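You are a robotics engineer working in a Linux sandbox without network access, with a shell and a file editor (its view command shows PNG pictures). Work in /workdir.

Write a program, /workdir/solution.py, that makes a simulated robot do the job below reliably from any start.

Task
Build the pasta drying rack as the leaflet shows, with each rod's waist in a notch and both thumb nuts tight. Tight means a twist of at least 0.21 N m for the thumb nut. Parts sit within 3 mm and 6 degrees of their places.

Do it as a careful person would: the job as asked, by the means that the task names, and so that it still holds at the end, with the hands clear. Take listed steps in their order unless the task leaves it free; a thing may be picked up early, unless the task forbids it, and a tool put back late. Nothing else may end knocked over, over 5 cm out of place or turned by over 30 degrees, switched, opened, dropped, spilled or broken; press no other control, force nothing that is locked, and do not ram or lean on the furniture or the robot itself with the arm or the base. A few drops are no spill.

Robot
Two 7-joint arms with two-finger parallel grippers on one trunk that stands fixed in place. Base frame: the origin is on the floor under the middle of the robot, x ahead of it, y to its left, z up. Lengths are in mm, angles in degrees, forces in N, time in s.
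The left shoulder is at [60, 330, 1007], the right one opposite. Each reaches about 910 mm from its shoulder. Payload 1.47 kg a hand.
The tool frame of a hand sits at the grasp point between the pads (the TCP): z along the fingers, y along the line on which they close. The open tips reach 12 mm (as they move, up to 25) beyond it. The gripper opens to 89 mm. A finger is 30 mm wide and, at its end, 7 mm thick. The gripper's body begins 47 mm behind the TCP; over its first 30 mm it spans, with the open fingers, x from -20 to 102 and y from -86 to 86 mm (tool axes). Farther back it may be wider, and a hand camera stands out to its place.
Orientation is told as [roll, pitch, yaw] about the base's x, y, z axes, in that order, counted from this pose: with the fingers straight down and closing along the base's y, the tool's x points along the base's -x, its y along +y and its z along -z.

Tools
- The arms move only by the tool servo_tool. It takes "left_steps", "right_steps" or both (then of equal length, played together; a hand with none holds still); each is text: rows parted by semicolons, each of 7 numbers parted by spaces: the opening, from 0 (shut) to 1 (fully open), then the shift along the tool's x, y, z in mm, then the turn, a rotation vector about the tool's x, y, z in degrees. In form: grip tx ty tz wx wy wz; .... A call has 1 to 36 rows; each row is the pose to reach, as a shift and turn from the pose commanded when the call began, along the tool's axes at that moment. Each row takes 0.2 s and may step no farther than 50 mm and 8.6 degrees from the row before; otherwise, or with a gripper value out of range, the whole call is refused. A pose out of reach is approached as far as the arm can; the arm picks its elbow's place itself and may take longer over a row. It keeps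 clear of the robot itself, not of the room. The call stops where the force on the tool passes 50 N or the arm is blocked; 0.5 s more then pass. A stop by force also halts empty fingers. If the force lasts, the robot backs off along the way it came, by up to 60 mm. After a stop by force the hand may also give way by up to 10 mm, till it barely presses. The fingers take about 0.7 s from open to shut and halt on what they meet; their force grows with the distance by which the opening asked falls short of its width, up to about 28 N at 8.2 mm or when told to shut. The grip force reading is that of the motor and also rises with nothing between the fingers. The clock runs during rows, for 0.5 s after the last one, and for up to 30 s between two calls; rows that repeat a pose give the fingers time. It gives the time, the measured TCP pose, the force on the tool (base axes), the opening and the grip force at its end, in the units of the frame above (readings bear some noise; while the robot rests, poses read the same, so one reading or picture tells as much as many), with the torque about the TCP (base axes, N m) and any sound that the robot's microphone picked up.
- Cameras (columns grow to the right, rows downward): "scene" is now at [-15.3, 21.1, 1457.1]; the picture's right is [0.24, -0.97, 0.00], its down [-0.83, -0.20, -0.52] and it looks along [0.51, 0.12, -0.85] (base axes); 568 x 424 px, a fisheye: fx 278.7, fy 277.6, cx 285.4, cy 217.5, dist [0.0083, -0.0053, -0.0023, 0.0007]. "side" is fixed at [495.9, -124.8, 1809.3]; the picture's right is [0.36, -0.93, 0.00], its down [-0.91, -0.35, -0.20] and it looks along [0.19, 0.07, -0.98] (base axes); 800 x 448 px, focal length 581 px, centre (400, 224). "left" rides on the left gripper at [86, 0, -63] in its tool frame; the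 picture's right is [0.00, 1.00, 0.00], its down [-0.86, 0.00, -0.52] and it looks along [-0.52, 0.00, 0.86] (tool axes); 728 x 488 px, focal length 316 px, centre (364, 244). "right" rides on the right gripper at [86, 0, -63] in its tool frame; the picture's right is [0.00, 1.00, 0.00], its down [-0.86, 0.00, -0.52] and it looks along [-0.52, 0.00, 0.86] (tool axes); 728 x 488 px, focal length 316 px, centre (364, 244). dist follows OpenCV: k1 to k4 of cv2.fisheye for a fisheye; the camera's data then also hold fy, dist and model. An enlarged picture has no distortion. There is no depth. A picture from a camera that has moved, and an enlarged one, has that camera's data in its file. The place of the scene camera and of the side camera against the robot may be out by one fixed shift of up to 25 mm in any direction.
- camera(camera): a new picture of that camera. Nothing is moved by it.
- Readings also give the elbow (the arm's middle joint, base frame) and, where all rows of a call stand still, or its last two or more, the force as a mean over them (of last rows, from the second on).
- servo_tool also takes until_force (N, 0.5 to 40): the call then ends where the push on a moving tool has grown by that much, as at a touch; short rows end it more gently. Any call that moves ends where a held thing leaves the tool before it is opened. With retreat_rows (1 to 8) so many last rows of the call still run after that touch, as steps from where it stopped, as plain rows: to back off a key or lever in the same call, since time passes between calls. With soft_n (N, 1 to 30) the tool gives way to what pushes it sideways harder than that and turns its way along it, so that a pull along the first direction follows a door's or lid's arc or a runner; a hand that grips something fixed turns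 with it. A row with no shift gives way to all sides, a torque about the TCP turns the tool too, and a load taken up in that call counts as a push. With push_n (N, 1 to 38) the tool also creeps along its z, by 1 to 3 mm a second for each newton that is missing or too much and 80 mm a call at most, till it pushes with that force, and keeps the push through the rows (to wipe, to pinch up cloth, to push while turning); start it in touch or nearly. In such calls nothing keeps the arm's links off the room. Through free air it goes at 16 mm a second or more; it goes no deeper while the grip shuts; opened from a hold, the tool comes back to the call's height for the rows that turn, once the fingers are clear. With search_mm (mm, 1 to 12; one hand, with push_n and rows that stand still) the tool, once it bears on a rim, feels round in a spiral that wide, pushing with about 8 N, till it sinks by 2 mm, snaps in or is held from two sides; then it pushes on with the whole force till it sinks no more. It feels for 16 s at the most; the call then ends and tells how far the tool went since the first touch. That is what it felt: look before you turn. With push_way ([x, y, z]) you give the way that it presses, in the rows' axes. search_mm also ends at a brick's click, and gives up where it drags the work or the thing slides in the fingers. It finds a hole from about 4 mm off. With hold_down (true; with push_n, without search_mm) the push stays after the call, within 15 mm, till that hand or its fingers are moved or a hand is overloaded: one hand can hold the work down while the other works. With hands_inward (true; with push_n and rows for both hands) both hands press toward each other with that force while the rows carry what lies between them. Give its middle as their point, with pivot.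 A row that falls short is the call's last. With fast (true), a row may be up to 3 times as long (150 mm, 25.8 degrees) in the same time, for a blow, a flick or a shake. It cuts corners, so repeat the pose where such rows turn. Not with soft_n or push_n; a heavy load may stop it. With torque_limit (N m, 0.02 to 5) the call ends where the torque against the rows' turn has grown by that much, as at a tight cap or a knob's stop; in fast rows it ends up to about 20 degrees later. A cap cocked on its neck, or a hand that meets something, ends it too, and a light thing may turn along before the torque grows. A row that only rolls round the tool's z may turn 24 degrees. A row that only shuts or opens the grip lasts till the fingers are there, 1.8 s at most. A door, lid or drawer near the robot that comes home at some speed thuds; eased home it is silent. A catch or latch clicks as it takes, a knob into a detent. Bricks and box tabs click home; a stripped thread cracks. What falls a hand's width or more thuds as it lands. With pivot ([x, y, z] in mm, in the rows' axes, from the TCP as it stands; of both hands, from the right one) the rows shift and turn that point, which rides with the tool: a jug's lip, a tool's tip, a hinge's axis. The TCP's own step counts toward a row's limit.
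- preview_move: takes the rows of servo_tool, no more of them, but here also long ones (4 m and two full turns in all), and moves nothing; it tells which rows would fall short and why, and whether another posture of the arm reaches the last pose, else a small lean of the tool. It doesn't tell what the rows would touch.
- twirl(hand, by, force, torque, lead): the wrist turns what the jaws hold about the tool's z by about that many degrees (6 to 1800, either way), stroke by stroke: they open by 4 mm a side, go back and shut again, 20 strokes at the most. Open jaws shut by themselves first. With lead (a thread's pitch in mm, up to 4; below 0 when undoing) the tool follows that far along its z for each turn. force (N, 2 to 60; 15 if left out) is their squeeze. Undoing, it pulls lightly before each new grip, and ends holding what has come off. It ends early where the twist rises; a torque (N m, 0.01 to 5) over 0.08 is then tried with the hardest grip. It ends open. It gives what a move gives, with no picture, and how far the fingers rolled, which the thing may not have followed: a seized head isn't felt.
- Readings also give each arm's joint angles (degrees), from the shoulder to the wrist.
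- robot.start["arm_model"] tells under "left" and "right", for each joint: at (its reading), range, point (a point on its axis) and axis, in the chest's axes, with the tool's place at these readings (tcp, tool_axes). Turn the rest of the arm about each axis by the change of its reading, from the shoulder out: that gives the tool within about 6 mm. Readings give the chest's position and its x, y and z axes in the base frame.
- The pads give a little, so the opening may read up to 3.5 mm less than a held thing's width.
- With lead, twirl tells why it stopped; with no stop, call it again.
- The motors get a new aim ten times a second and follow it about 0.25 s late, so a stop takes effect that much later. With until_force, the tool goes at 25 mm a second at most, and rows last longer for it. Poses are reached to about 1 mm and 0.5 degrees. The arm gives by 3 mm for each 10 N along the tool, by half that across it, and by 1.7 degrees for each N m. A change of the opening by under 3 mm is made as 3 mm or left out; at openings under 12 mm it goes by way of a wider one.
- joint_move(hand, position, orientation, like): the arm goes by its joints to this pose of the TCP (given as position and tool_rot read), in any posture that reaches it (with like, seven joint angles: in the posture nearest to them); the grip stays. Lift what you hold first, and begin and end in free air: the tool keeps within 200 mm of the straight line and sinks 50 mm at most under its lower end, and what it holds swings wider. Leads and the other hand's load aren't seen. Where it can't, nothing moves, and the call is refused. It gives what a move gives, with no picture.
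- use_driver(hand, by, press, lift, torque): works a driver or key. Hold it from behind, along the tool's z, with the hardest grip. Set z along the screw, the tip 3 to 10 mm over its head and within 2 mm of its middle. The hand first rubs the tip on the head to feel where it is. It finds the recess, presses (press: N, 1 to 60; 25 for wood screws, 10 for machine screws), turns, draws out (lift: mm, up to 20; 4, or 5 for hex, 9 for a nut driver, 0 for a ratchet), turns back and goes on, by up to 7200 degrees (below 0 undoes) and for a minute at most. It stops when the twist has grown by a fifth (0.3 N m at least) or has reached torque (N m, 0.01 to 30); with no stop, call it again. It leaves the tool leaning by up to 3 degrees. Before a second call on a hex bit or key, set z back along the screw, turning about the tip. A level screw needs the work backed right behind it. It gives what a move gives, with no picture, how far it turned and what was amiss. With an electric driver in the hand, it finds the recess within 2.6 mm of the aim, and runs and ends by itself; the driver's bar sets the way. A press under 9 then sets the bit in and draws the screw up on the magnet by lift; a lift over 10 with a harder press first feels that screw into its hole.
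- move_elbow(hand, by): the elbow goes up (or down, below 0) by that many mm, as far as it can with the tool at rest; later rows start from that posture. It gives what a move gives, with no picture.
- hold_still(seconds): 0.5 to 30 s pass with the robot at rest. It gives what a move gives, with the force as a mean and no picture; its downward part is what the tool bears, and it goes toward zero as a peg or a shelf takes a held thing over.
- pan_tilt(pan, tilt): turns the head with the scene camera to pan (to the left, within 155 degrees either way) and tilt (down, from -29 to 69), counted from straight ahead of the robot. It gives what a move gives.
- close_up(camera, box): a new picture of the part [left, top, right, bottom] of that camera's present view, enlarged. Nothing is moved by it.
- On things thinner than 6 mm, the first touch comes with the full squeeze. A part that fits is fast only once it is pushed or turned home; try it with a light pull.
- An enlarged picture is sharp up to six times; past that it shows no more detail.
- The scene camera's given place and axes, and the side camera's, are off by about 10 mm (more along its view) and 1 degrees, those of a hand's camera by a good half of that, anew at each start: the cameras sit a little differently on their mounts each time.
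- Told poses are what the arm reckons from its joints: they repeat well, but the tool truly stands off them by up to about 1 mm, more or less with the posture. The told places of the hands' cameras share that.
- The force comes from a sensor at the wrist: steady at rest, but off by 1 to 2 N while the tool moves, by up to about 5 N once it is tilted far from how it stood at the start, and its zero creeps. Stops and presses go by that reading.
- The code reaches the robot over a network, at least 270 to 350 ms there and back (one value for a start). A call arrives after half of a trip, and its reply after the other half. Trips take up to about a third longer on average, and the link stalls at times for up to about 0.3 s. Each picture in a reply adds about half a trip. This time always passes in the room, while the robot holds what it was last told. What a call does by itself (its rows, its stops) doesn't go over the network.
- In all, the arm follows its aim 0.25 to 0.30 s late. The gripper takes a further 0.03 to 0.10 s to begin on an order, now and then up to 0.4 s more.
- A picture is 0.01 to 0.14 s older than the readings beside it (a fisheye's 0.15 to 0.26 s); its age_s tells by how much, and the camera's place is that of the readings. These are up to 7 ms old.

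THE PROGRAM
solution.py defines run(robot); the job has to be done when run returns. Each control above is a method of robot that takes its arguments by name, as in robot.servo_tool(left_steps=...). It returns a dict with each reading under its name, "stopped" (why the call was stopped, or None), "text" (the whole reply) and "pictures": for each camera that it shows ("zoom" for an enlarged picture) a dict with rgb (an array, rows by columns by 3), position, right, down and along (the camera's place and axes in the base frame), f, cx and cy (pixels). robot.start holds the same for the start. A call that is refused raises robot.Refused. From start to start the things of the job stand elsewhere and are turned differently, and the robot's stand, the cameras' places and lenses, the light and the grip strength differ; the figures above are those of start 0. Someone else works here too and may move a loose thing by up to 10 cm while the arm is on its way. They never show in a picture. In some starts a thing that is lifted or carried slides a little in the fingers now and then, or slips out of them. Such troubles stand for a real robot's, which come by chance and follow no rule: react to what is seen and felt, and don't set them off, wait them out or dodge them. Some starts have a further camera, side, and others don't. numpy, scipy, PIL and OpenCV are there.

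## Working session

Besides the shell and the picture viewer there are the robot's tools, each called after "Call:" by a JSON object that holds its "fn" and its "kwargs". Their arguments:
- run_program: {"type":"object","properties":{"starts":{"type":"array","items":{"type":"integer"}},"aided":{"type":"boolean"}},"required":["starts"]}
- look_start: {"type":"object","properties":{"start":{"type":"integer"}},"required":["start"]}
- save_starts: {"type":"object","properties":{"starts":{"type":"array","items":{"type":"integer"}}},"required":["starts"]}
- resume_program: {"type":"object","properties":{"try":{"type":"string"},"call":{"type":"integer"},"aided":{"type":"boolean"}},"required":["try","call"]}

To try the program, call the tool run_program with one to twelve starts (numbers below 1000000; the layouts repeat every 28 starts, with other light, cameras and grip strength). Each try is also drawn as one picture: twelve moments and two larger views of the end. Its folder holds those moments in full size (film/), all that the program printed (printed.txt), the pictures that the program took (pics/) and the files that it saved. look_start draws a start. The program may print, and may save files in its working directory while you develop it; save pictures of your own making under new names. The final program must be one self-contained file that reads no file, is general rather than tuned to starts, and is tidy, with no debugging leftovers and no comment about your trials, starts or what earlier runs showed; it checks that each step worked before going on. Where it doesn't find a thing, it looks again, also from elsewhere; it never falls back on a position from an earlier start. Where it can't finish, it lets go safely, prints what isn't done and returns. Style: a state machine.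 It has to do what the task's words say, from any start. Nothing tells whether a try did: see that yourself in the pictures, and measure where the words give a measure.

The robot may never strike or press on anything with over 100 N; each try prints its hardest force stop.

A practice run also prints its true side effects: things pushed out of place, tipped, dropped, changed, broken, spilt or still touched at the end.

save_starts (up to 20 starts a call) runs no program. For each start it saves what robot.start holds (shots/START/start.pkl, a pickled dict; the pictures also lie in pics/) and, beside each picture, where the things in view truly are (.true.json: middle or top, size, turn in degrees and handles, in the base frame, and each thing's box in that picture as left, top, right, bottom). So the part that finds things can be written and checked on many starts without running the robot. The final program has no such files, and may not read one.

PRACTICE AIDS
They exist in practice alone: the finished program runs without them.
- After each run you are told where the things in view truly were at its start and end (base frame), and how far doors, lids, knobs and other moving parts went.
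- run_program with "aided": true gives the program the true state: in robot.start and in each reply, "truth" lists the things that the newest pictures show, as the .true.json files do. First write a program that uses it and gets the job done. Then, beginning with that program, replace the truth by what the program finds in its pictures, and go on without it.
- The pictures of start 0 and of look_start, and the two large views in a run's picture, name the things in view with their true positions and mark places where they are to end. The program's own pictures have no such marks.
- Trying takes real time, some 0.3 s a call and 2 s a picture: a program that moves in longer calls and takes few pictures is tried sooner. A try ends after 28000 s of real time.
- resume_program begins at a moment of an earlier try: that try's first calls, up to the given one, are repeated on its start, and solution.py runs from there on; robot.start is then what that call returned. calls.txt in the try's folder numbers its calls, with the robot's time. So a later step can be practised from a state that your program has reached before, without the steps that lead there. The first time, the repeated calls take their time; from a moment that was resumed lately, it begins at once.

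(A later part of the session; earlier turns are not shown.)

```bash
cd /workdir && sed -n 1,82p src/c_vision.py; cat src/d_world.py
```

```text
# ================================================================ vision

def sample(image, pixels, smooth=cv2.INTER_LINEAR):
    pixels = pixels.astype(np.float32)
    return cv2.remap(image, pixels[..., 0], pixels[..., 1], smooth, borderMode=cv2.BORDER_REPLICATE)


def table_colour(pictures):
    """The colour that a camera gives the grey table top, which serves as its white."""
    pixels = np.vstack([picture["rgb"][:300:4, ::4].reshape(-1, 3) for picture in pictures]).astype(float)
    level = pixels.mean(1)
    return np.median(pixels[(level > np.percentile(level, 55)) & (np.ptp(pixels, axis=1) < 0.3 * level)], 0)


class View:
    """A picture, the pose that it was taken from, and the material that each pixel shows."""

    def __init__(self, picture, pose, white, in_the_way=Boxes()):
        self.pose, self.in_the_way = pose, in_the_way
        self.focal, self.centre = picture["f"], np.array([picture["cx"], picture["cy"]]) - 0.5
        self.image = cv2.GaussianBlur(picture["rgb"].astype(np.float32), (0, 0), 0.7)
        shade = (self.image / white).astype(np.float32)
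        red, green, blue = np.moveaxis(np.log(shade + 0.04), 2, 0)
        level, warmth = shade.mean(2), red - blue
        hue = (green - blue) / np.maximum(warmth, 1e-3)
        grey = ramp(np.abs(warmth), 0.14, 0.07)
        bright = self.image[..., :2].min(2)
        glaring = np.interp(np.percentile(bright, 90), (145, 190, 226), (178, 205, 238))
        self.materials = {
            "dark": ramp(warmth, 0.1, 0.22) * ramp(hue, 0.47, 0.37),
            "light": ramp(warmth, 0.15, 0.3) * ramp(hue, 0.35, 0.45) * ramp(hue, 0.72, 0.62),
            "brass": ramp(warmth, 0.12, 0.25) * ramp(hue, 0.44, 0.56),
            "glare": ramp(bright, glaring, glaring + 12),
            "board": ramp(warmth, -0.06, -0.14) * ramp(warmth, -0.7, -0.5),
            "table": grey * ramp(level, 0.3, 0.45),
            "steel": ramp(np.abs(warmth), 0.3, 0.15) * ramp(level, 0.45, 0.7),
            "black": ramp(level, 0.62, 0.48) * ramp(warmth, 0.45, 0.25),
        }

    def resembles(self, material):
        """How much each pixel may be of a material. Light wood looks dark in the shade, brass mirrors things,
        and glare may be on anything."""
        doubles = {"light": {"dark": 0.5}, "brass": {"dark": 0.5, "black": 0.5}}.get(material, {})
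        shares = {"glare": 0.7, **doubles, material: 1.0}
        return np.max([share * self.materials[name] for name, share in shares.items()], 0)

    def local(self, points):
        return (points - place(self.pose)) @ self.pose[:3, :3]

    def project(self, points):
        local = self.local(points)
        return self.centre + self.focal * local[..., :2] / np.maximum(local[..., 2:], 1.0)

    def within(self, points):
        pixels = self.project(points)
        return (self.local(points)[..., 2] > 10) & np.all((pixels > 3) & (pixels < 2 * self.size() - 3), axis=-1)

    def size(self):
        return np.array(self.image.shape[1::-1]) / 2

    def sees(self, points, others):
        seen = self.within(points)
        seen[seen] = ~(self.in_the_way + others.grown(-0.8)).hide(place(self.pose), points[seen])
        return seen

    def covered(self, boxes):
        """The pixels that some boxes cover."""
        mask = np.zeros(self.image.shape[:2], np.float32)
        for corners in boxes.corners():
            if (self.local(corners)[:, 2] > 5).all():
                cv2.fillConvexPoly(mask, cv2.convexHull(self.project(corners).round().astype(np.int32)), 1.0)
        return mask


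class EdgeEvidence:
    """For each sample of a thing's edges that a view can see: the picture's edges near it, and how well they suit."""

    def __init__(self, view, shape, pose, others, reach):
        points = carry(pose, shape.edges[:, :3])
        tangent, face_a, face_b = (shape.edges[:, i:i + 3] @ pose[:3, :3].T for i in (3, 6, 9))


# ================================================================ what is known of the table and the rack

SURE = 0.5      # the likeness from which a thing counts as seen
BERTH, BERTH_SLACK = 602.0, 10.0    # how far ahead the base may stand for an upright hand to reach the studs
STUD_PLAY = 1.3     # how far the end of a stud may be from where the wood round it puts it
ORDER = (POST, BEAM, ROD, RAIL, NUT)
FURNITURE = Boxes.spanning(((470, 1300), (-1100, 800), (0, TABLE_TOP)),        # the table
                           ((935, 1300), (-1100, 800), (TABLE_TOP, 1000)),     # the leaflet at its back
                           ((-200, 150), (-450, 450), (0, 950)),               # the robot's trunk
                           ((-120, 80), (-110, 110), (950, 1560)))             # its head


class Slot:
    """A place in the rack. Its side, or notch, counts along the base toward the robot's left."""

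    def __init__(self, shape, offset=0.0):
        self.shape, self.offset, self.thing = shape, offset, None
        self.turned, self.tight = 0.0, False    # how far a nut has been turned on its stud, and whether it is home

    def __str__(self):
        if self.shape is ROD:
            return f"rod {int(np.argmin(np.abs(NOTCHES - self.offset))) + 1}"
        return {-1: "right ", 0: "", 1: "left "}[np.sign(self.offset)] + self.shape.name

    def done(self):
        return self.thing is not None and (self.tight or self.shape is not NUT)


class World:
    def __init__(self):
        self.base, self.boards, self.loose = None, [], []
        self.slots = ([Slot(POST, STUD_OFFSET), Slot(POST, -STUD_OFFSET), Slot(BEAM)]
                      + [Slot(ROD, offset) for offset in NOTCHES]
                      + [Slot(RAIL), Slot(NUT, -STUD_OFFSET), Slot(NUT, STUD_OFFSET)])
        self.outline = self.room = None

    def built(self, *shapes):
        return [slot.thing for slot in self.slots if slot.thing and (not shapes or slot.shape in shapes)]

    def rack(self):
        return [self.base] + self.built() if self.base else []

    def things(self):
        return self.rack() + self.boards + self.loose

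    def others(self, *but):
        return boxes_of(thing for thing in self.things() if thing not in but)

    def obstacles(self, *but):
        return FURNITURE + self.others(*but)

    def open_slots(self):
        """The slots of the leaflet's step that is due."""
        left = [slot for slot in self.slots if not slot.done()]
        return [slot for slot in left if slot.shape is left[0].shape]

    def missing(self, shape):
        """How many parts of a shape are neither in the rack nor known to lie somewhere."""
        wanted = sum(slot.shape is shape for slot in self.slots)
        return wanted - sum(thing.shape is shape for thing in self.things())

    def stud_tip(self, offset):
        post = next(slot.thing for slot in self.slots if slot.shape is POST and slot.offset == offset)
        return carry(post.pose, STUD_TIP * X)

    def seat(self, slot):
        """Where a slot's part belongs, going by the parts that bear it."""
        if slot.shape is POST:
            return self.base.pose @ frame(Z, X, (slot.offset, 0, BASE.half[2] - MORTISE_DEPTH + POST.half[0]))
        if slot.shape is ROD:
            return self.built(BEAM)[0].pose @ frame(Y, Z, (slot.offset, 0, 5))
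        left, right = self.stud_tip(STUD_OFFSET), self.stud_tip(-STUD_OFFSET)
        middle = (left + right) / 2 if slot.shape is not NUT else self.stud_tip(slot.offset)
        below_tips = {BEAM: 30.0, RAIL: 14.0, NUT: -2.0}[slot.shape]
        return frame((left - right) * (1, 1, 0), Z, middle - below_tips * Z)

    def sits(self, slot, pose):
        """Whether a part at this pose is in its seat, or a nut anywhere on its stud."""
        seat = self.seat(slot)
        off = place(pose) - place(seat)
        if slot.shape is NUT:
            return length(off[:2]) < 2.8 and -4.5 < off[2] < 3 + NUT_RUN
        slant = abs(wrap(angle_between(axis(pose, 0), axis(seat, 0)), 180))
        return length(off[:2]) < 2.8 and -4.5 < off[2] < (4.5 if slot.shape is ROD else 3) and slant < 4

    def put_in(self, slot, thing):
        self.loose.remove(thing)
        slot.thing, slot.turned = thing, 0.0

    def bearers(self, slot):
        """The parts that show where a slot is."""
        return {POST: [self.base], BEAM: self.built(POST), NUT: self.built(RAIL)}.get(slot.shape, self.built(BEAM))

    def marks(self, slot):
        """The spots to look at for a slot: its mortise, its notch or its studs, each as a few points round it."""
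        if slot.shape is POST:
            middles = [carry(self.base.pose, np.array([slot.offset, 0, BASE.half[2]]))]
        elif slot.shape is ROD:
            middles = [place(self.seat(slot)) + 5 * Z]
        else:
            offsets = [slot.offset] if slot.shape is NUT else [-STUD_OFFSET, STUD_OFFSET]
            middles = [self.stud_tip(offset) - (40 if slot.shape is BEAM else 8) * Z for offset in offsets]
        square = np.array(list(product((-12, 0, 12), (-12, 0, 12), [1])))
        return [middle + square @ self.base.pose[:3, :3].T for middle in middles]

    def is_berthed(self):
        return self.base.pose[0, 3] < BERTH + BERTH_SLACK

    def ground(self, points):
        """The height of the table or the board under each point."""
        boxes = boxes_of(self.boards)
        local = np.einsum("nji,nmj->nmi", boxes.poses[:, :3, :3], points - place(boxes.poses)[:, None])
        under = (np.abs(local[..., :2]) < boxes.halves[:, None, :2]).all(2)
        return np.max(under * (place(boxes.poses) + boxes.halves)[:, 2:], 0, initial=TABLE_TOP)

    def rack_zone(self):
        """The room that the base needs to come to its berth, and the hands need round it."""
        x, y, _ = place(self.base.pose)
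        zone = Boxes.spanning(((-145, 145), (-80, 80), (-14, 200))).at(self.base.pose)
        if not self.is_berthed():
            zone += Boxes.spanning(((BERTH - 90, x + 90), (y - 160, y + 160), (TABLE_TOP, TABLE_TOP + 60)))
        return zone

    def move_rack(self, move):
        for thing in self.rack():
            thing.pose = move @ thing.pose

    def place_rack(self, views, bearers, reach):
        """Takes the rack's pose from views of some of its parts. What stands on the base may also sway a little."""
        height = 1.5 if len(views) > 1 else 0.1
        frame_parts, top = [self.base] + self.built(POST, BEAM, RAIL), self.built(BEAM, RAIL)
        freedom = (reach, reach, height, .01, .01, reach / (12 if top else 4))
        self.move_rack(fit(views, frame_parts, freedom, self.others(*frame_parts), reach))
        if top:
            sway = fit(views, top, (2, 2, 1, .1, .1, .5), self.others(*top), 3)
            for thing in self.built():
                thing.pose = sway @ thing.pose
        for post in self.built(POST):
            if top:     # its stud stands in a hole of the topmost part
                to_holes = carry(top[-1].pose, HOLES) - carry(post.pose, STUD_TIP * X)
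                post.pose = shift(min(to_holes, key=length) * (1, 1, 0)) @ post.pose
            else:
                foot = shift(carry(post.pose, -POST.half[0] * X))
                post.pose = fit(views, [post], (.4, .4, 1, .7, .7, 2), self.others(post), 3, foot) @ post.pose
            end = Thing(STUD_END, post.pose @ shift(STUD_TIP * X))
            play = fit(views, [end], (.6, .6, .2, .001, .001, .001), self.others(post), 1.5)
            if length(place(play)) < STUD_PLAY:
                post.pose = play @ post.pose
        if min(likeness(views, thing, self.others(thing)) for thing in bearers) < SURE * 0.8:
            raise Setback(f"the {bearers[0].shape.name} is not where it was seen")

    # ---- reading a survey

    def read_table(self, chart):
        """The outline of the table top."""
        grey, _ = chart.layer(["table"], TABLE_TOP)
        grey = cv2.morphologyEx((grey > 0.6).astype(np.uint8), cv2.MORPH_OPEN, np.ones((5, 5)))
        count, labels, stats, _ = cv2.connectedComponentsWithStats(grey)
        patches = [label for label in range(1, count) if stats[label, cv2.CC_STAT_AREA] > 4000]
        if not patches:
            raise Setback("the table is not in view")
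        self.outline = np.zeros_like(grey)
        cv2.fillConvexPoly(self.outline, cv2.convexHull(cv2.findNonZero(np.isin(labels, patches).astype(np.uint8))), 1)

    def read_room(self, chart):
        """How far each spot of the table is from its edge and from things that are no part of the job."""
        grey, shown = chart.layer(["table"], TABLE_TOP, self.others().grown(8))
        foreign = cv2.morphologyEx(((grey < 0.3) & shown).astype(np.uint8), cv2.MORPH_OPEN, np.ones((11, 11)))
        free = np.pad((self.outline > foreign).astype(np.uint8), 1)
        self.room = cv2.distanceTransform(free, cv2.DIST_L2, 5)[1:-1, 1:-1] * Chart.CELL

    def room_at(self, points):
        cells = (points[..., :2] - Chart.POINTS[0, 0, :2]) / Chart.CELL
        return sample(self.room, cells.reshape(1, -1, 2)[..., ::-1]).reshape(points.shape[:-1])

    def find(self, chart, shape, count, heights):
        """Up to so many things of a shape that the chart shows and that are not yet known."""
        region = (cv2.dilate(self.outline, np.ones((15, 15))) if shape is NUT else self.outline) > 0
        found = []
        for height in heights:
            if len(found) == count:
                break
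            known, trials = self.others() + boxes_of(found), []
            in_the_way = self.others(self.base, *self.boards) + boxes_of(found)
            for pose in chart.candidates(shape, height, in_the_way, region, count + 3):
                if shape is POST:
                    pose = max((pose, pose @ turn(Z, 180)), key=lambda p: stud_contrast(chart.views, p))
                ways = turn(X, [0, 90, 180, 270]) if shape is BEAM else [SAME]
                for way in ways:
                    thing = Thing(shape, pose @ way)
                    trials.append(((locate_nut if shape is NUT else locate)(chart.views, thing, known), thing))
            for score, thing in sorted(trials, key=lambda trial: -trial[0]):
                apart = thing.boxes().gap(FURNITURE + self.others(*self.boards) + boxes_of(found)) > -5
                if score > SURE and apart and len(found) < count:
                    found.append(thing)
        return found

    def read_rack(self, chart):
        """Finds the base, and keeps of the rack what is still in its place on it."""
        views, before = chart.views, self.base
        if before:
            self.move_rack(fit(views, self.rack(), (10, 10, .5, .01, .01, 3), reach=10))
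        if not before or likeness(views, before, self.others(before)) < SURE:
            self.base = None
            found = self.find(chart, BASE, 1, [TABLE_TOP + 2 * BASE.half[2] - 4])
            self.base = before
            if not found:
                return False
            pose = found[0].pose @ turn(Z, 0 if found[0].pose[1, 0] > 0 else 180)
            self.base = before or Thing(BASE, pose)
            self.move_rack(pose @ inverse(self.base.pose))
        for slot in reversed(self.slots):
            pinned = slot.tight or any(ORDER.index(thing.shape) > ORDER.index(slot.shape) for thing in self.built())
            if slot.thing and not pinned and not self.holds(slot, views):
                slot.thing = None
        return True

    def read_seats(self, views):
        """A part that is due and lies nowhere else may have dropped into its seat."""
        for slot in self.open_slots():
            if not slot.thing and self.missing(slot.shape):
                slot.thing = Thing(slot.shape, self.seat(slot))
                if not self.holds(slot, views, SURE * 1.3):
                    slot.thing = None

    def holds(self, slot, views, sure=SURE * 0.7):
        """Whether the views show a slot's part in its seat. Its pose is taken from them if so."""
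        trial = Thing(slot.shape, slot.thing.pose)
        others = self.others(slot.thing)
        trial.pose = tidied(trial.shape, fit(views, [trial], (3, 3, 3, 2, 2, 2), others, 4) @ trial.pose)
        if likeness(views, trial, others) < sure or not self.sits(slot, trial.pose):
            return False
        slot.thing.pose = trial.pose
        return True

    def read(self, views):
        """Takes stock of the rack, the boards and all loose parts. Tells whether it has found them all."""
        chart, former = Chart(views), self.boards
        if self.outline is None:
            self.read_table(chart)
        self.boards, self.loose = [], []
        if not self.read_rack(chart):
            self.boards = former
            return False
        heights = [TABLE_TOP + above for above in (32, 12)] + [place(t.pose)[2] + 18 for t in self.built(BEAM)]
        for shape in (BEAM, RAIL, POST, ROD):
            self.loose += self.find(chart, shape, self.missing(shape), heights)
        self.read_boards(chart, former)
        self.loose += self.find(chart, NUT, self.missing(NUT), [TABLE_TOP + 18] + heights)
        self.read_seats(views)
        self.read_room(chart)
        return not any(map(self.missing, ORDER))

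    def read_boards(self, chart, former):
        boards = self.find(chart, FRAME_BOARD, 2, [TABLE_TOP + 8])
        marks = [t for t in former if t.shape is ROD_BOARD] or [t for t in self.loose if t.shape is ROD]
        for board in boards:
            board.pose = frame(axis(board.pose, 0) * (1, 1, 0), Z, place(board.pose) * (1, 1, 0) + (TABLE_TOP + 6) * Z)
            if marks and np.median([length(place(mark.pose) - place(board.pose)) for mark in marks]) < 200:
                board.shape = ROD_BOARD
        self.boards = boards + [old for old in former if all(old.shape is not new.shape for new in boards)]
```

```bash
cd /workdir && cat src/e_arm.py
```

```text
# ================================================================ the arms

UPPER_ARM, FOREARM, FOREARM_KINK, WRIST_LENGTH, WRIST_OFFSET = 297.7, 351.1, 12.7, 246.8, 76.0
POINTING_DOWN = np.diag([1.0, -1.0, -1.0, 1.0])     # with the camera toward +x
TOLD_ZERO = np.diag([-1.0, 1.0, -1.0, 1.0])         # the pose from which the robot counts roll, pitch and yaw
SAFE_FROM = 570.0              # how far ahead a load is well over the table
TRAVEL_GAPS = (32.0, 14.0)     # the room that a path leaves: the first if it can


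def aimed(position, heading=0.0, lean=0.0, toward=None):
    """A tool pose with the camera on the side of a heading, leaning out of the vertical toward a bearing."""
    toward = heading if toward is None else toward
    return shift(position) @ turn(axis(turn(Z, toward), 1), -lean) @ turn(Z, heading) @ POINTING_DOWN


def backed(pose, distance):
    return pose @ shift(np.multiply.outer(distance, -Z))


def raised(pose, height):
    return shift(np.multiply.outer(height, Z)) @ pose


def links(starts, ends, sides, half):
    along = unit(ends - starts)
    poses = shift((starts + ends) / 2)
    poses[:, :3, :3] = np.stack([along, sides, np.cross(along, sides)], 2)
    return Boxes(poses, np.outer(length(ends - starts) / 2, X) + half)


class Posture:
    """How an arm with its elbow up stands for each of some tool poses."""

    def __init__(self, shoulder, poses):
        tool = axis(poses, 2)
        self.wrist = self.flange = place(poses) - WRIST_LENGTH * tool
        for _ in range(4):
            self.stretch = length(self.wrist - shoulder)
            out = unit(self.wrist - shoulder)
            ahead = np.minimum((UPPER_ARM ** 2 - FOREARM ** 2 + self.stretch ** 2) / (2 * self.stretch), UPPER_ARM)
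            rise = np.sqrt(np.maximum(UPPER_ARM ** 2 - ahead ** 2, 0))
            self.elbow = shoulder + ahead[:, None] * out + rise[:, None] * across(Z, out)
            line = unit(self.wrist - self.elbow)
            back = np.cross(line, unit(np.cross(Z, out)))
            self.forearm = unit(line - np.tan(np.radians(FOREARM_KINK)) * back)
            side = across(self.forearm, tool)
            self.wrist = self.flange - WRIST_OFFSET * side
        self.hinge = unit(np.cross(self.forearm, tool)) * np.sign(shoulder[1])
        self.twist = angle_between(across(tool, self.forearm), -back)
        self.bend = angle_between(tool, self.forearm)
        self.roll = -np.degrees(np.arctan2(dot(side, axis(poses, 1)), dot(side, axis(poses, 0))))

    def strain(self, limit):
        """How near each pose is to what the arm cannot do: nothing for an easy one, infinite beyond it."""
        shares = np.array([(self.stretch - 590) / 52, (400 - self.stretch) / 130, (30 - self.bend) / 22,
                           (self.twist - 70) / 55, (np.abs(self.roll) - 90) / 65])
        return np.where(shares.max(0) > limit, np.inf, np.sum(np.maximum(shares, 0) ** 2, 0))

    def boxes(self):
        """The link behind the flange, the forearm, and the housing on the outer side of the wrist's hinge."""
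        housing = self.wrist + 50 * self.hinge
        return [links(self.wrist, self.flange, self.hinge, 50),
                links(self.wrist - 340 * self.forearm, self.wrist, self.hinge, (0, 45, 45)),
                links(housing - 90 * self.forearm, housing, self.hinge, (38, 26, 40))]


class Link:
    """The robot, and its latest readings."""

    def __init__(self, robot):
        self.robot, self.readings = robot, robot.start

    def call(self, control, **arguments):
        try:
            reply = getattr(self.robot, control)(**arguments)
        except self.robot.Refused as refusal:
            raise Setback(f"the robot refused {control}: {refusal}") from refusal
        if "left_position" in reply:
            self.readings = reply
        return reply


class Arm:
    def __init__(self, link, world, side):
        self.link, self.world, self.side = link, world, side
        self.sign = 1 if side == "left" else -1
        self.shoulder = np.array(link.readings["chest position"]) + (60, 330 * self.sign, 0)
        self.mirror = np.resize((-self.sign, 1), 7)     # makes both arms count their joints alike
        self.other = None
        self.mount, self.white = CAMERA_MOUNT, None
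        self.opening = FULL_OPENING     # as asked of the gripper
        self.held = self.hold = None    # the thing in the fingers, and its pose in the tool frame
        self.held_width = 0.0
        self.aim = self.taken_at = self.pose()      # the pose last commanded, and the one of the last grip

    def reading(self, name):
        return self.link.readings[f"{self.side}_{name}"]

    def pose(self):
        pose = shift(self.reading("position"))
        pose[:3, :3] = Rotation.from_euler("xyz", self.reading("tool_rot"), degrees=True).as_matrix()
        return pose @ TOLD_ZERO

    def joints(self):
        return self.mirror * self.reading("joint angles")

    # ---- reach and room

    def strain(self, poses, limit=1.0):
        return Posture(self.shoulder, np.reshape(poses, (-1, 4, 4))).strain(limit).reshape(np.shape(poses)[:-2])

    def pieces(self, poses, opening):
        """The boxes of the arm at these poses, each with a margin for how roughly it is known."""
        hand = finger_boxes(opening) + (body_boxes(opening) + CAMERA_BOX).grown(3)
        return [hand.at(poses)] + [boxes.grown(8) for boxes in Posture(self.shoulder, poses).boxes()]

    def clearance(self, poses, obstacles, opening=None, load=None):
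        """The gap that the arm, with a load given as boxes in the tool frame, leaves at each pose."""
        poses = np.reshape(poses, (-1, 4, 4))
        pieces = self.pieces(poses, self.reading("gripper_width") if opening is None else opening)
        pieces += [load.at(poses)] if load else []
        return np.min([piece.gaps(obstacles).reshape(len(poses), -1).min(1) for piece in pieces], 0)

    def load(self):
        return self.held.shape.boxes.at(self.hold) if self.held else None

    def overhang(self, poses):
        """How far the load is, at each pose, from being safely over the table."""
        return np.maximum(SAFE_FROM - place(poses @ self.hold)[:, 0], 0) if self.held else np.zeros(len(poses))

    def surroundings(self):
        other = self.other.pieces(self.other.pose()[None], FULL_OPENING)
        return sum(other, self.world.obstacles(self.held))

    # ---- paths

    def key(self, pose, roll=None):
        """A pose as position, tilt and heading, such that a straight line between two keys never overwinds
        the wrist."""
        tool = axis(pose, 2)
        tilt = unit(np.cross(-Z, tool)) * angle_between(-Z, tool)
        heading = bearing(axis(spin(-tilt) @ pose, 0))
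        roll = Posture(self.shoulder, pose[None]).roll[0] if roll is None else roll
        return np.r_[place(pose), tilt[:2], wrap(heading + roll) - roll]

    @staticmethod
    def sweep(keys, step, angle):
        """The poses along straight lines between keys."""
        line = [keys[:1]]
        for start, end in zip(keys[:-1], keys[1:]):
            change = end - start
            count = max(length(change[:3]) / step, (length(change[3:5]) + abs(change[5])) / angle, 1e-9)
            line.append(np.linspace(start, end, int(np.ceil(count)) + 1)[1:])
        line = np.vstack(line)
        return shift(line[:, :3]) @ spin(line[:, 3:] * (1, 1, 0)) @ turn(Z, line[:, 5]) @ POINTING_DOWN

    def detours(self, start, goal):
        """Ways from one key to another, the shortest first: straight, over things, and round their near side."""
        ways = [[start, goal]]
        for height, nearest, drawn_in in product((0, 860, 930, 1000, 1060, 1120), (2000, 520, 400, 330), (0, 1)):
            first, second = start.copy(), goal.copy()
            for via in (first, second):
                via[0], via[2] = min(via[0], nearest), max(via[2], height)
            ways += [[start, first, second, goal], [start, first, goal], [start, second, goal]] * (1 - drawn_in)
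            if drawn_in and nearest < 2000:
                above = [np.r_[end[:2], via[2], end[3:]] for end, via in ((start, first), (goal, second))]
                ways += [[start, above[0], first, second, goal], [start, first, second, above[1], goal]]
        dice = np.random.default_rng(0)
        for _ in range(150):
            vias = np.linspace(start, goal, 4)[1:3] + dice.normal(size=(2, 6)) * (110, 110, 110, 20, 20, 20)
            ways.append([start, *(vias + (-60, 0, 70, 0, 0, 0)), goal])
        return sorted(map(np.array, ways), key=self.toil)

    def toil(self, keys):
        overhang = np.maximum(SAFE_FROM - keys[:, 0], 0).sum() if self.held else 0
        return length(np.diff(keys, axis=0)).sum() + 30 * len(keys) + 2 * overhang

    def routes(self, goal):
        """Paths from here to a pose on which the arm and its load keep clear of everything known."""
        here, obstacles = self.pose(), self.surroundings()
        ends = self.clearance([here, goal], obstacles, load=self.load())
        for gap, keys in product(TRAVEL_GAPS, self.detours(self.key(here, self.joints()[6]), self.key(goal))):
            poses = self.sweep(keys, 20, 4)
            posture = Posture(self.shoulder, poses)
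            gone = np.arange(len(poses))
            awkward = (posture.stretch > 644) | (posture.stretch < 260) | (posture.bend < 6) | (posture.twist > 135)
            needed = np.minimum(gap, np.minimum(ends[0] - 1 + gap / 8 * gone, ends[1] - 1 + gap / 8 * gone[::-1]))
            if not awkward[3:].any() and (self.clearance(poses, obstacles, load=self.load()) >= needed).all():
                yield self.sweep(keys, 40, 7)[1:]

    # ---- moving

    def move(self, control, **arguments):
        """Calls a control after which the arm aims at where it is."""
        reply = self.link.call(control, hand=self.side, **arguments)
        self.aim = self.pose()
        return reply

    def rows(self, poses):
        steps = inverse(self.aim) @ poses
        return "; ".join(" ".join(f"{value:.3f}" for value in (self.opening / FULL_OPENING, *move, *turning))
                         for move, turning in zip(place(steps), rotation_vector(steps)))

    def play(self, poses, **options):
        """Plays poses as rows in one call. Raises a setback if the load is lost or the arm runs into something."""
        reply = self.link.call("servo_tool", **{f"{self.side}_steps": self.rows(np.array(poses))}, **options)
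        # The arm comes to rest within a millimetre of its aim, or else gives way to a load, or else has a new aim.
        if self.is_at(poses[-1], 2.0, 1.2) and not reply["stopped"]:
            self.aim = between(poses[-1], self.pose(), 0.3)
        else:
            loaded = length(np.array(self.reading("force"))) > 3
            self.aim = poses[-1] if loaded and not reply["stopped"] and not options else self.pose()
        if self.held:
            self.held.pose = self.pose() @ self.hold
            if self.reading("gripper_width") < self.held_width - 4 or "held thing" in (reply["stopped"] or ""):
                lost, self.held = self.held, None
                raise Setback(f"the {lost.shape.name} slipped out of the fingers")
        if reply["stopped"] and not options:
            raise Setback(f"the {self.side} arm was stopped: {reply['stopped']}")
        return reply

    def follow(self, poses):
        """Plays a path of any length, and lets the arm come to rest at its end."""
        poses = np.concatenate([poses, poses[-1:]])
        while len(poses):
            turned = length(rotation_vector(inverse(self.aim) @ poses[:36]))
            count = max(1, int(np.sum(np.maximum.accumulate(turned) < 100)))
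            self.play(poses[:count])
            poses = poses[count:]
            if len(poses) and not self.is_at(poses[0], 48, 8.4):
                raise Setback(f"the {self.side} arm fell short of its path")

    def is_at(self, pose, distance, angle):
        return is_near(self.pose(), pose, distance, angle)

    def line(self, goal, step):
        """The poses on the straight way from here to a pose nearby."""
        change = inverse(self.aim) @ goal
        count = int(np.ceil(max(length(place(change)) / step, length(rotation_vector(change)) / 6, 1)))
        return between(self.aim, goal, np.arange(1, count + 1)[:, None] / count)

    def go(self, goal, step=25):
        self.follow(self.line(goal, step))

    def line_up(self, goal, points, way):
        """Goes to a pose, and tries again till some points of the tool are well in line for a move along a way."""
        for slack in (0.4, 0.5, 0.6, 0.7, 0.8, 1.0, 2.0):
            self.go(goal)
            misses = carry(self.pose(), points) - carry(goal, points)
            if length(np.cross(misses, way)).max() < slack:
                return
        raise Setback(f"the {self.side} arm does not reach its aim")

    def feel(self, goal, way, force):
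        """Goes along a way as far as a pose, unless the tool touches something first. Tells how far short it ended."""
        distance = dot(place(goal) - place(self.aim), way)
        self.play(self.line(shift(distance * way) @ self.aim, max(4, distance / 35)), until_force=force)
        return float(dot(place(goal) - place(self.pose()), way))

    def height_over(self, pose):
        return float(self.pose()[2, 3] - pose[2, 3])

    def search(self, force):
        """Bears down, and feels round for the hole that the load has missed."""
        self.play([self.aim] * 5, push_n=force, push_way=(-Z @ self.aim[:3, :3]).tolist(), search_mm=4)

    def withdraw(self):
        """Backs away along the fingers, as far as is easy."""
        poses = backed(self.aim, np.array([70.0, 50.0, 38.0]))
        easy = np.isfinite(self.strain(poses)) & (self.clearance(poses, self.surroundings()) > 4)
        self.go(poses[easy][0] if easy.any() else backed(self.aim, 28), 12)

    def back_off(self):
        """Gets clear of whatever the hand or its load is near."""
        if self.clearance(self.pose(), self.surroundings(), load=self.load())[0] > 25:
            return
        if self.held:
            self.go(raised(self.aim, 45), 8)
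        else:
            self.set_opening(max(self.opening, self.reading("gripper_width") + 6))
            self.withdraw()

    def let_go(self):
        """Lowers what the hand holds onto the roomiest spot, as it lay before, and opens the fingers there."""
        if not self.held:
            return
        spots = np.array(list(product((600, 660), self.sign * np.arange(100, 650, 50), [0])))
        poses = shift(spots + (TABLE_TOP + 160) * Z - place(self.taken_at)) @ self.taken_at
        room = np.minimum(self.clearance(raised(poses, -90), self.surroundings(), load=self.load()), 30)
        with suppress(Setback):
            self.travel(poses[np.argmax(room + self.world.room_at(spots) / 4 - self.strain(poses))])
        self.feel(shift(TABLE_TOP * Z), -Z, 4)
        self.set_opening(self.held_width + 20)
        self.withdraw()

    def reaches(self, poses):
        sparse = np.concatenate([poses[:-1:len(poses) // 34 + 1], poses[-1:]])
        reply = self.link.call("preview_move", **{f"{self.side}_steps": self.rows(sparse)})
        return "every row is in reach" in reply["text"]

    def travel(self, goal):
        self.other.park()
        if not self.is_at(goal, 1.2, 0.7):
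            self.raise_elbow()
            self.go_round(goal)

    def raise_elbow(self):
        """Over many moves the elbow drifts aside, while paths are planned for an elbow that is up."""
        drift = Posture(self.shoulder, self.pose()[None]).elbow[0] - self.reading("elbow")
        if length(drift) > 60:
            with suppress(Setback):
                self.move("move_elbow", by=float(abs(drift[2]) + 20))

    def go_round(self, goal, may_unwind=True):
        """Goes to a pose by a free path, by way of a fresh posture if the present one does not lead there."""
        for poses in islice(self.routes(goal), 3):
            if self.reaches(poses):
                self.follow(poses)
                if not self.is_at(goal, 8, 3):
                    raise Setback(f"the {self.side} arm fell short of its aim")
                return
        if not may_unwind:
            raise Setback(f"the {self.side} arm finds no way")
        self.unwind()
        self.go_round(goal, False)

    def homes(self):
        """Poses to wait in, in front of the table and well to the arm's own side."""
        return [aimed((x, self.sign * y, z), self.sign * 20, 15) for x, y, z in
                ((420, 540, 1060), (400, 460, 1100), (450, 600, 1100))]

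    def is_parked(self):
        return any(self.is_at(home, 30, 15) for home in self.homes())

    def is_natural(self):
        joints = self.joints()
        return abs(joints[4]) < 75 and joints[5] > 0 and abs(joints[2]) < 45

    def park(self):
        if not self.is_parked():
            self.go_round(self.homes()[0])
        if not self.is_natural():
            self.unwind()

    def unwind(self):
        """Takes the natural posture, by the joints. They swing wide, so first the arm leaves the table."""
        if place(self.pose())[0] > 480 and self.world.base:
            aside = self.pose()
            aside[:3, 3] = place(self.homes()[0])
            for goal in (self.homes()[0], aside):
                poses = next(self.routes(goal), None)
                if poses is not None and self.reaches(poses):
                    self.follow(poses)
                    break
        for home in self.homes():
            angles = Rotation.from_matrix((home @ TOLD_ZERO)[:3, :3]).as_euler("xyz", degrees=True)
            like = self.mirror * (bearing(place(home) - self.shoulder), -10, 0, 135, 0, 25, 0)
            try:
                self.move("joint_move", position=place(home).tolist(), orientation=angles.tolist(), like=like.tolist())
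            except Setback:
                continue
            if self.is_parked():
                return
        raise Setback(f"the {self.side} arm cannot take its natural posture")

    # ---- the fingers

    def set_opening(self, opening):
        self.held, self.opening = None, min(opening, FULL_OPENING)
        if abs(self.reading("gripper_width") - self.opening) > 1.5:
            self.play([self.aim] * 2)

    def close_on(self, thing, width, grasp):
        """Shuts the fingers, and checks by their opening that they hold the thing."""
        self.set_opening(0.0)
        self.held_width = self.reading("gripper_width")
        if abs(self.held_width - width) > 3.5:
            raise Setback(f"the fingers did not close on the {thing.shape.name} as they should")
        # The pads centre and square the thing between them, and leave the rest of its pose as it was.
        off = inverse(self.pose()) @ thing.pose @ grasp
        self.hold = shift(place(off) * (1, 0, 1)) @ spin(rotation_vector(off) * Y) @ inverse(grasp)
        self.held, self.taken_at = thing, self.pose()

    def twirl(self, degrees, torque, lead):
        """Turns what is between the fingers, and ends with them open. Tells how far, and if the torque was reached."""
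        reply = self.move("twirl", by=degrees, force=15, torque=torque, lead=lead)
        self.held, self.opening = None, self.reading("gripper_width")
        return abs(reply["fingers rolled"]), "rose to the torque" in (reply["stopped"] or "")

    def check_hold(self, view):
        """Takes from a view how the load sits in the fingers, in which it may have slid or swung."""
        shape, tool, others = self.held.shape, self.pose(), self.world.others(self.held)
        pose, pads = tool @ self.hold, tool @ shift((fingertip(self.held_width) - 6) * Z)
        if shape is NUT:
            up = axis(pose if abs(self.hold[1, 2]) < 0.7 else tool, 2)
            pads = frame(np.cross(axis(tool, 1), up), up, place(pose))
        # The swing of a round part hardly shows, and so counts only where it is plain.
        freedom, doubt, swings = {NUT: ((2, .3, .5, .1, .3, .1), 0.1, (0, -12, 12, -25, 25)),
                                  ROD: ((5, .4, .5, .3, .2, .3), 0.15, (0, -8, 8))}.get(
                                      shape, ((5, .4, 1, .3, 3, .3), 0.05, (0, -8, 8)))
        trials = []
        for slide, swing in product((0, -5, 5, -10, 10), swings):
            trial = Thing(shape, nudge(pads, (slide, 0, 0, 0, swing, 0)) @ pose)
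            trial.pose = fit([view], [trial], freedom, others, 4, pads) @ trial.pose
            trials.append((agreement(view, trial, others) - 0.05 * bool(slide) - doubt * bool(swing), trial))
        best = max(trials, key=lambda trial: trial[0])[1]
        if likeness([view], best, others) < SURE * 0.7:
            raise Setback(f"the {shape.name} does not show in the fingers as it should")
        # A nut is better known from where it lay than from such a view, unless it has plainly moved.
        if not (shape is NUT and is_near(best.pose, pose, 1.5, 3)):
            self.held.pose, self.hold = best.pose, inverse(tool) @ best.pose

    # ---- the camera

    def picture(self):
        self.link.call("hold_still", seconds=0.5)
        return self.link.call("camera", camera=self.side)["pictures"][self.side]

    def view(self, picture, pose, opening):
        return View(picture, pose @ self.mount, self.white, (finger_boxes(opening) + body_boxes(opening)).at(pose))

    def look(self):
        return self.view(self.picture(), self.pose(), self.reading("gripper_width"))

    def scan(self, spots):
        """Views straight down from some spots. The first scan also tells the camera's white and its true mount."""
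        shots = []
        for x, y, heading in spots:
            turned = aimed((0, 0, 0), heading, 31)
            poses = shift(np.array([(x, y, z) for z in (1100, 1160, 1220)]) - place(turned @ self.mount)) @ turned
            free = np.isfinite(self.strain(poses)) & (self.clearance(poses, self.surroundings(), FULL_OPENING) > 25)
            if free.any():
                self.travel(poses[free][0])
                self.set_opening(FULL_OPENING)
                shots.append((self.picture(), self.pose()))
        if self.white is None and shots:
            pictures = [picture for picture, _ in shots]
            self.mount, self.white = camera_mount(pictures, table_colour(pictures)), table_colour(pictures)
        return [self.view(picture, pose, FULL_OPENING) for picture, pose in shots]

    def viewpoints(self, points, distance, count, like=None, ignoring=()):
        """Tool poses from which the camera sees some points, from above and from different sides."""
        like = self.pose() if like is None else like
        middle = points.mean(0)
        outward = bearing(middle - self.shoulder)
        turns = np.array([like] + [aimed((0, 0, 0), outward + heading, lean, outward)
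                                   for heading, lean in product((0, -45, 45, -90, 90), (15, 31, 45))])
        turns[:, :3, 3] = 0
        rays = unit(np.array(list(product((0, -0.25, 0.25, -0.5, 0.5), (-0.5, -0.25, 0, 0.15), [1]))))
        ranges = distance * np.array([1, 1.3, 1.7, 2.2])
        turned, ray, far = np.array(list(product(*map(range, (len(turns), len(rays), len(ranges)))))).T
        cameras = turns[turned] @ self.mount
        sights = np.einsum("nij,nj->ni", cameras[:, :3, :3], rays[ray])
        poses = shift(middle - ranges[far, None] * sights - place(cameras)) @ turns[turned]
        costs = (0.5 * self.strain(poses) + 0.5 * far + (turned > 0) * 0.5 + angle_between(sights, -Z) / 40
                 + length(rotation_vector(inverse(like) @ turns))[turned] / 150 + self.overhang(poses) / 25)
        obstacles, hiding, chosen = self.surroundings(), self.world.others(self.held, *ignoring).grown(-1), []
        own = finger_boxes(self.reading("gripper_width")) + body_boxes(FULL_OPENING) + (self.load() or Boxes())
        for _ in range(400):
            i = int(np.argmin(costs))
            if len(chosen) == count or not np.isfinite(costs[i]):
                break
            costs[i], camera = np.inf, poses[i] @ self.mount
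            local = carry(inverse(camera), points)
            seen = (np.abs(local[:, :2]) < local[:, 2:] * (1.05, 0.68)).all(1)
            seen &= ~(own.at(poses[i]) + hiding).hide(place(camera), points)
            if seen.mean() > 0.7 and self.clearance(poses[i], obstacles, load=self.load())[0] > 20:
                chosen.append(poses[i])
                costs[angle_between(sights, sights[i]) < 24] = np.inf
        return chosen

    def look_at(self, points, distance, count, like=None, ignoring=()):
        """Views of some points. In each, what the hand holds counts as being in the way."""
        views = []
        for pose in self.viewpoints(points, distance, count, like, ignoring):
            self.travel(pose)
            views.append(self.look())
            if self.held:
                views[-1].in_the_way += self.held.boxes().grown(2)
        if not views:
            raise Setback(f"the {self.side} arm finds no place to look from")
        return views
```

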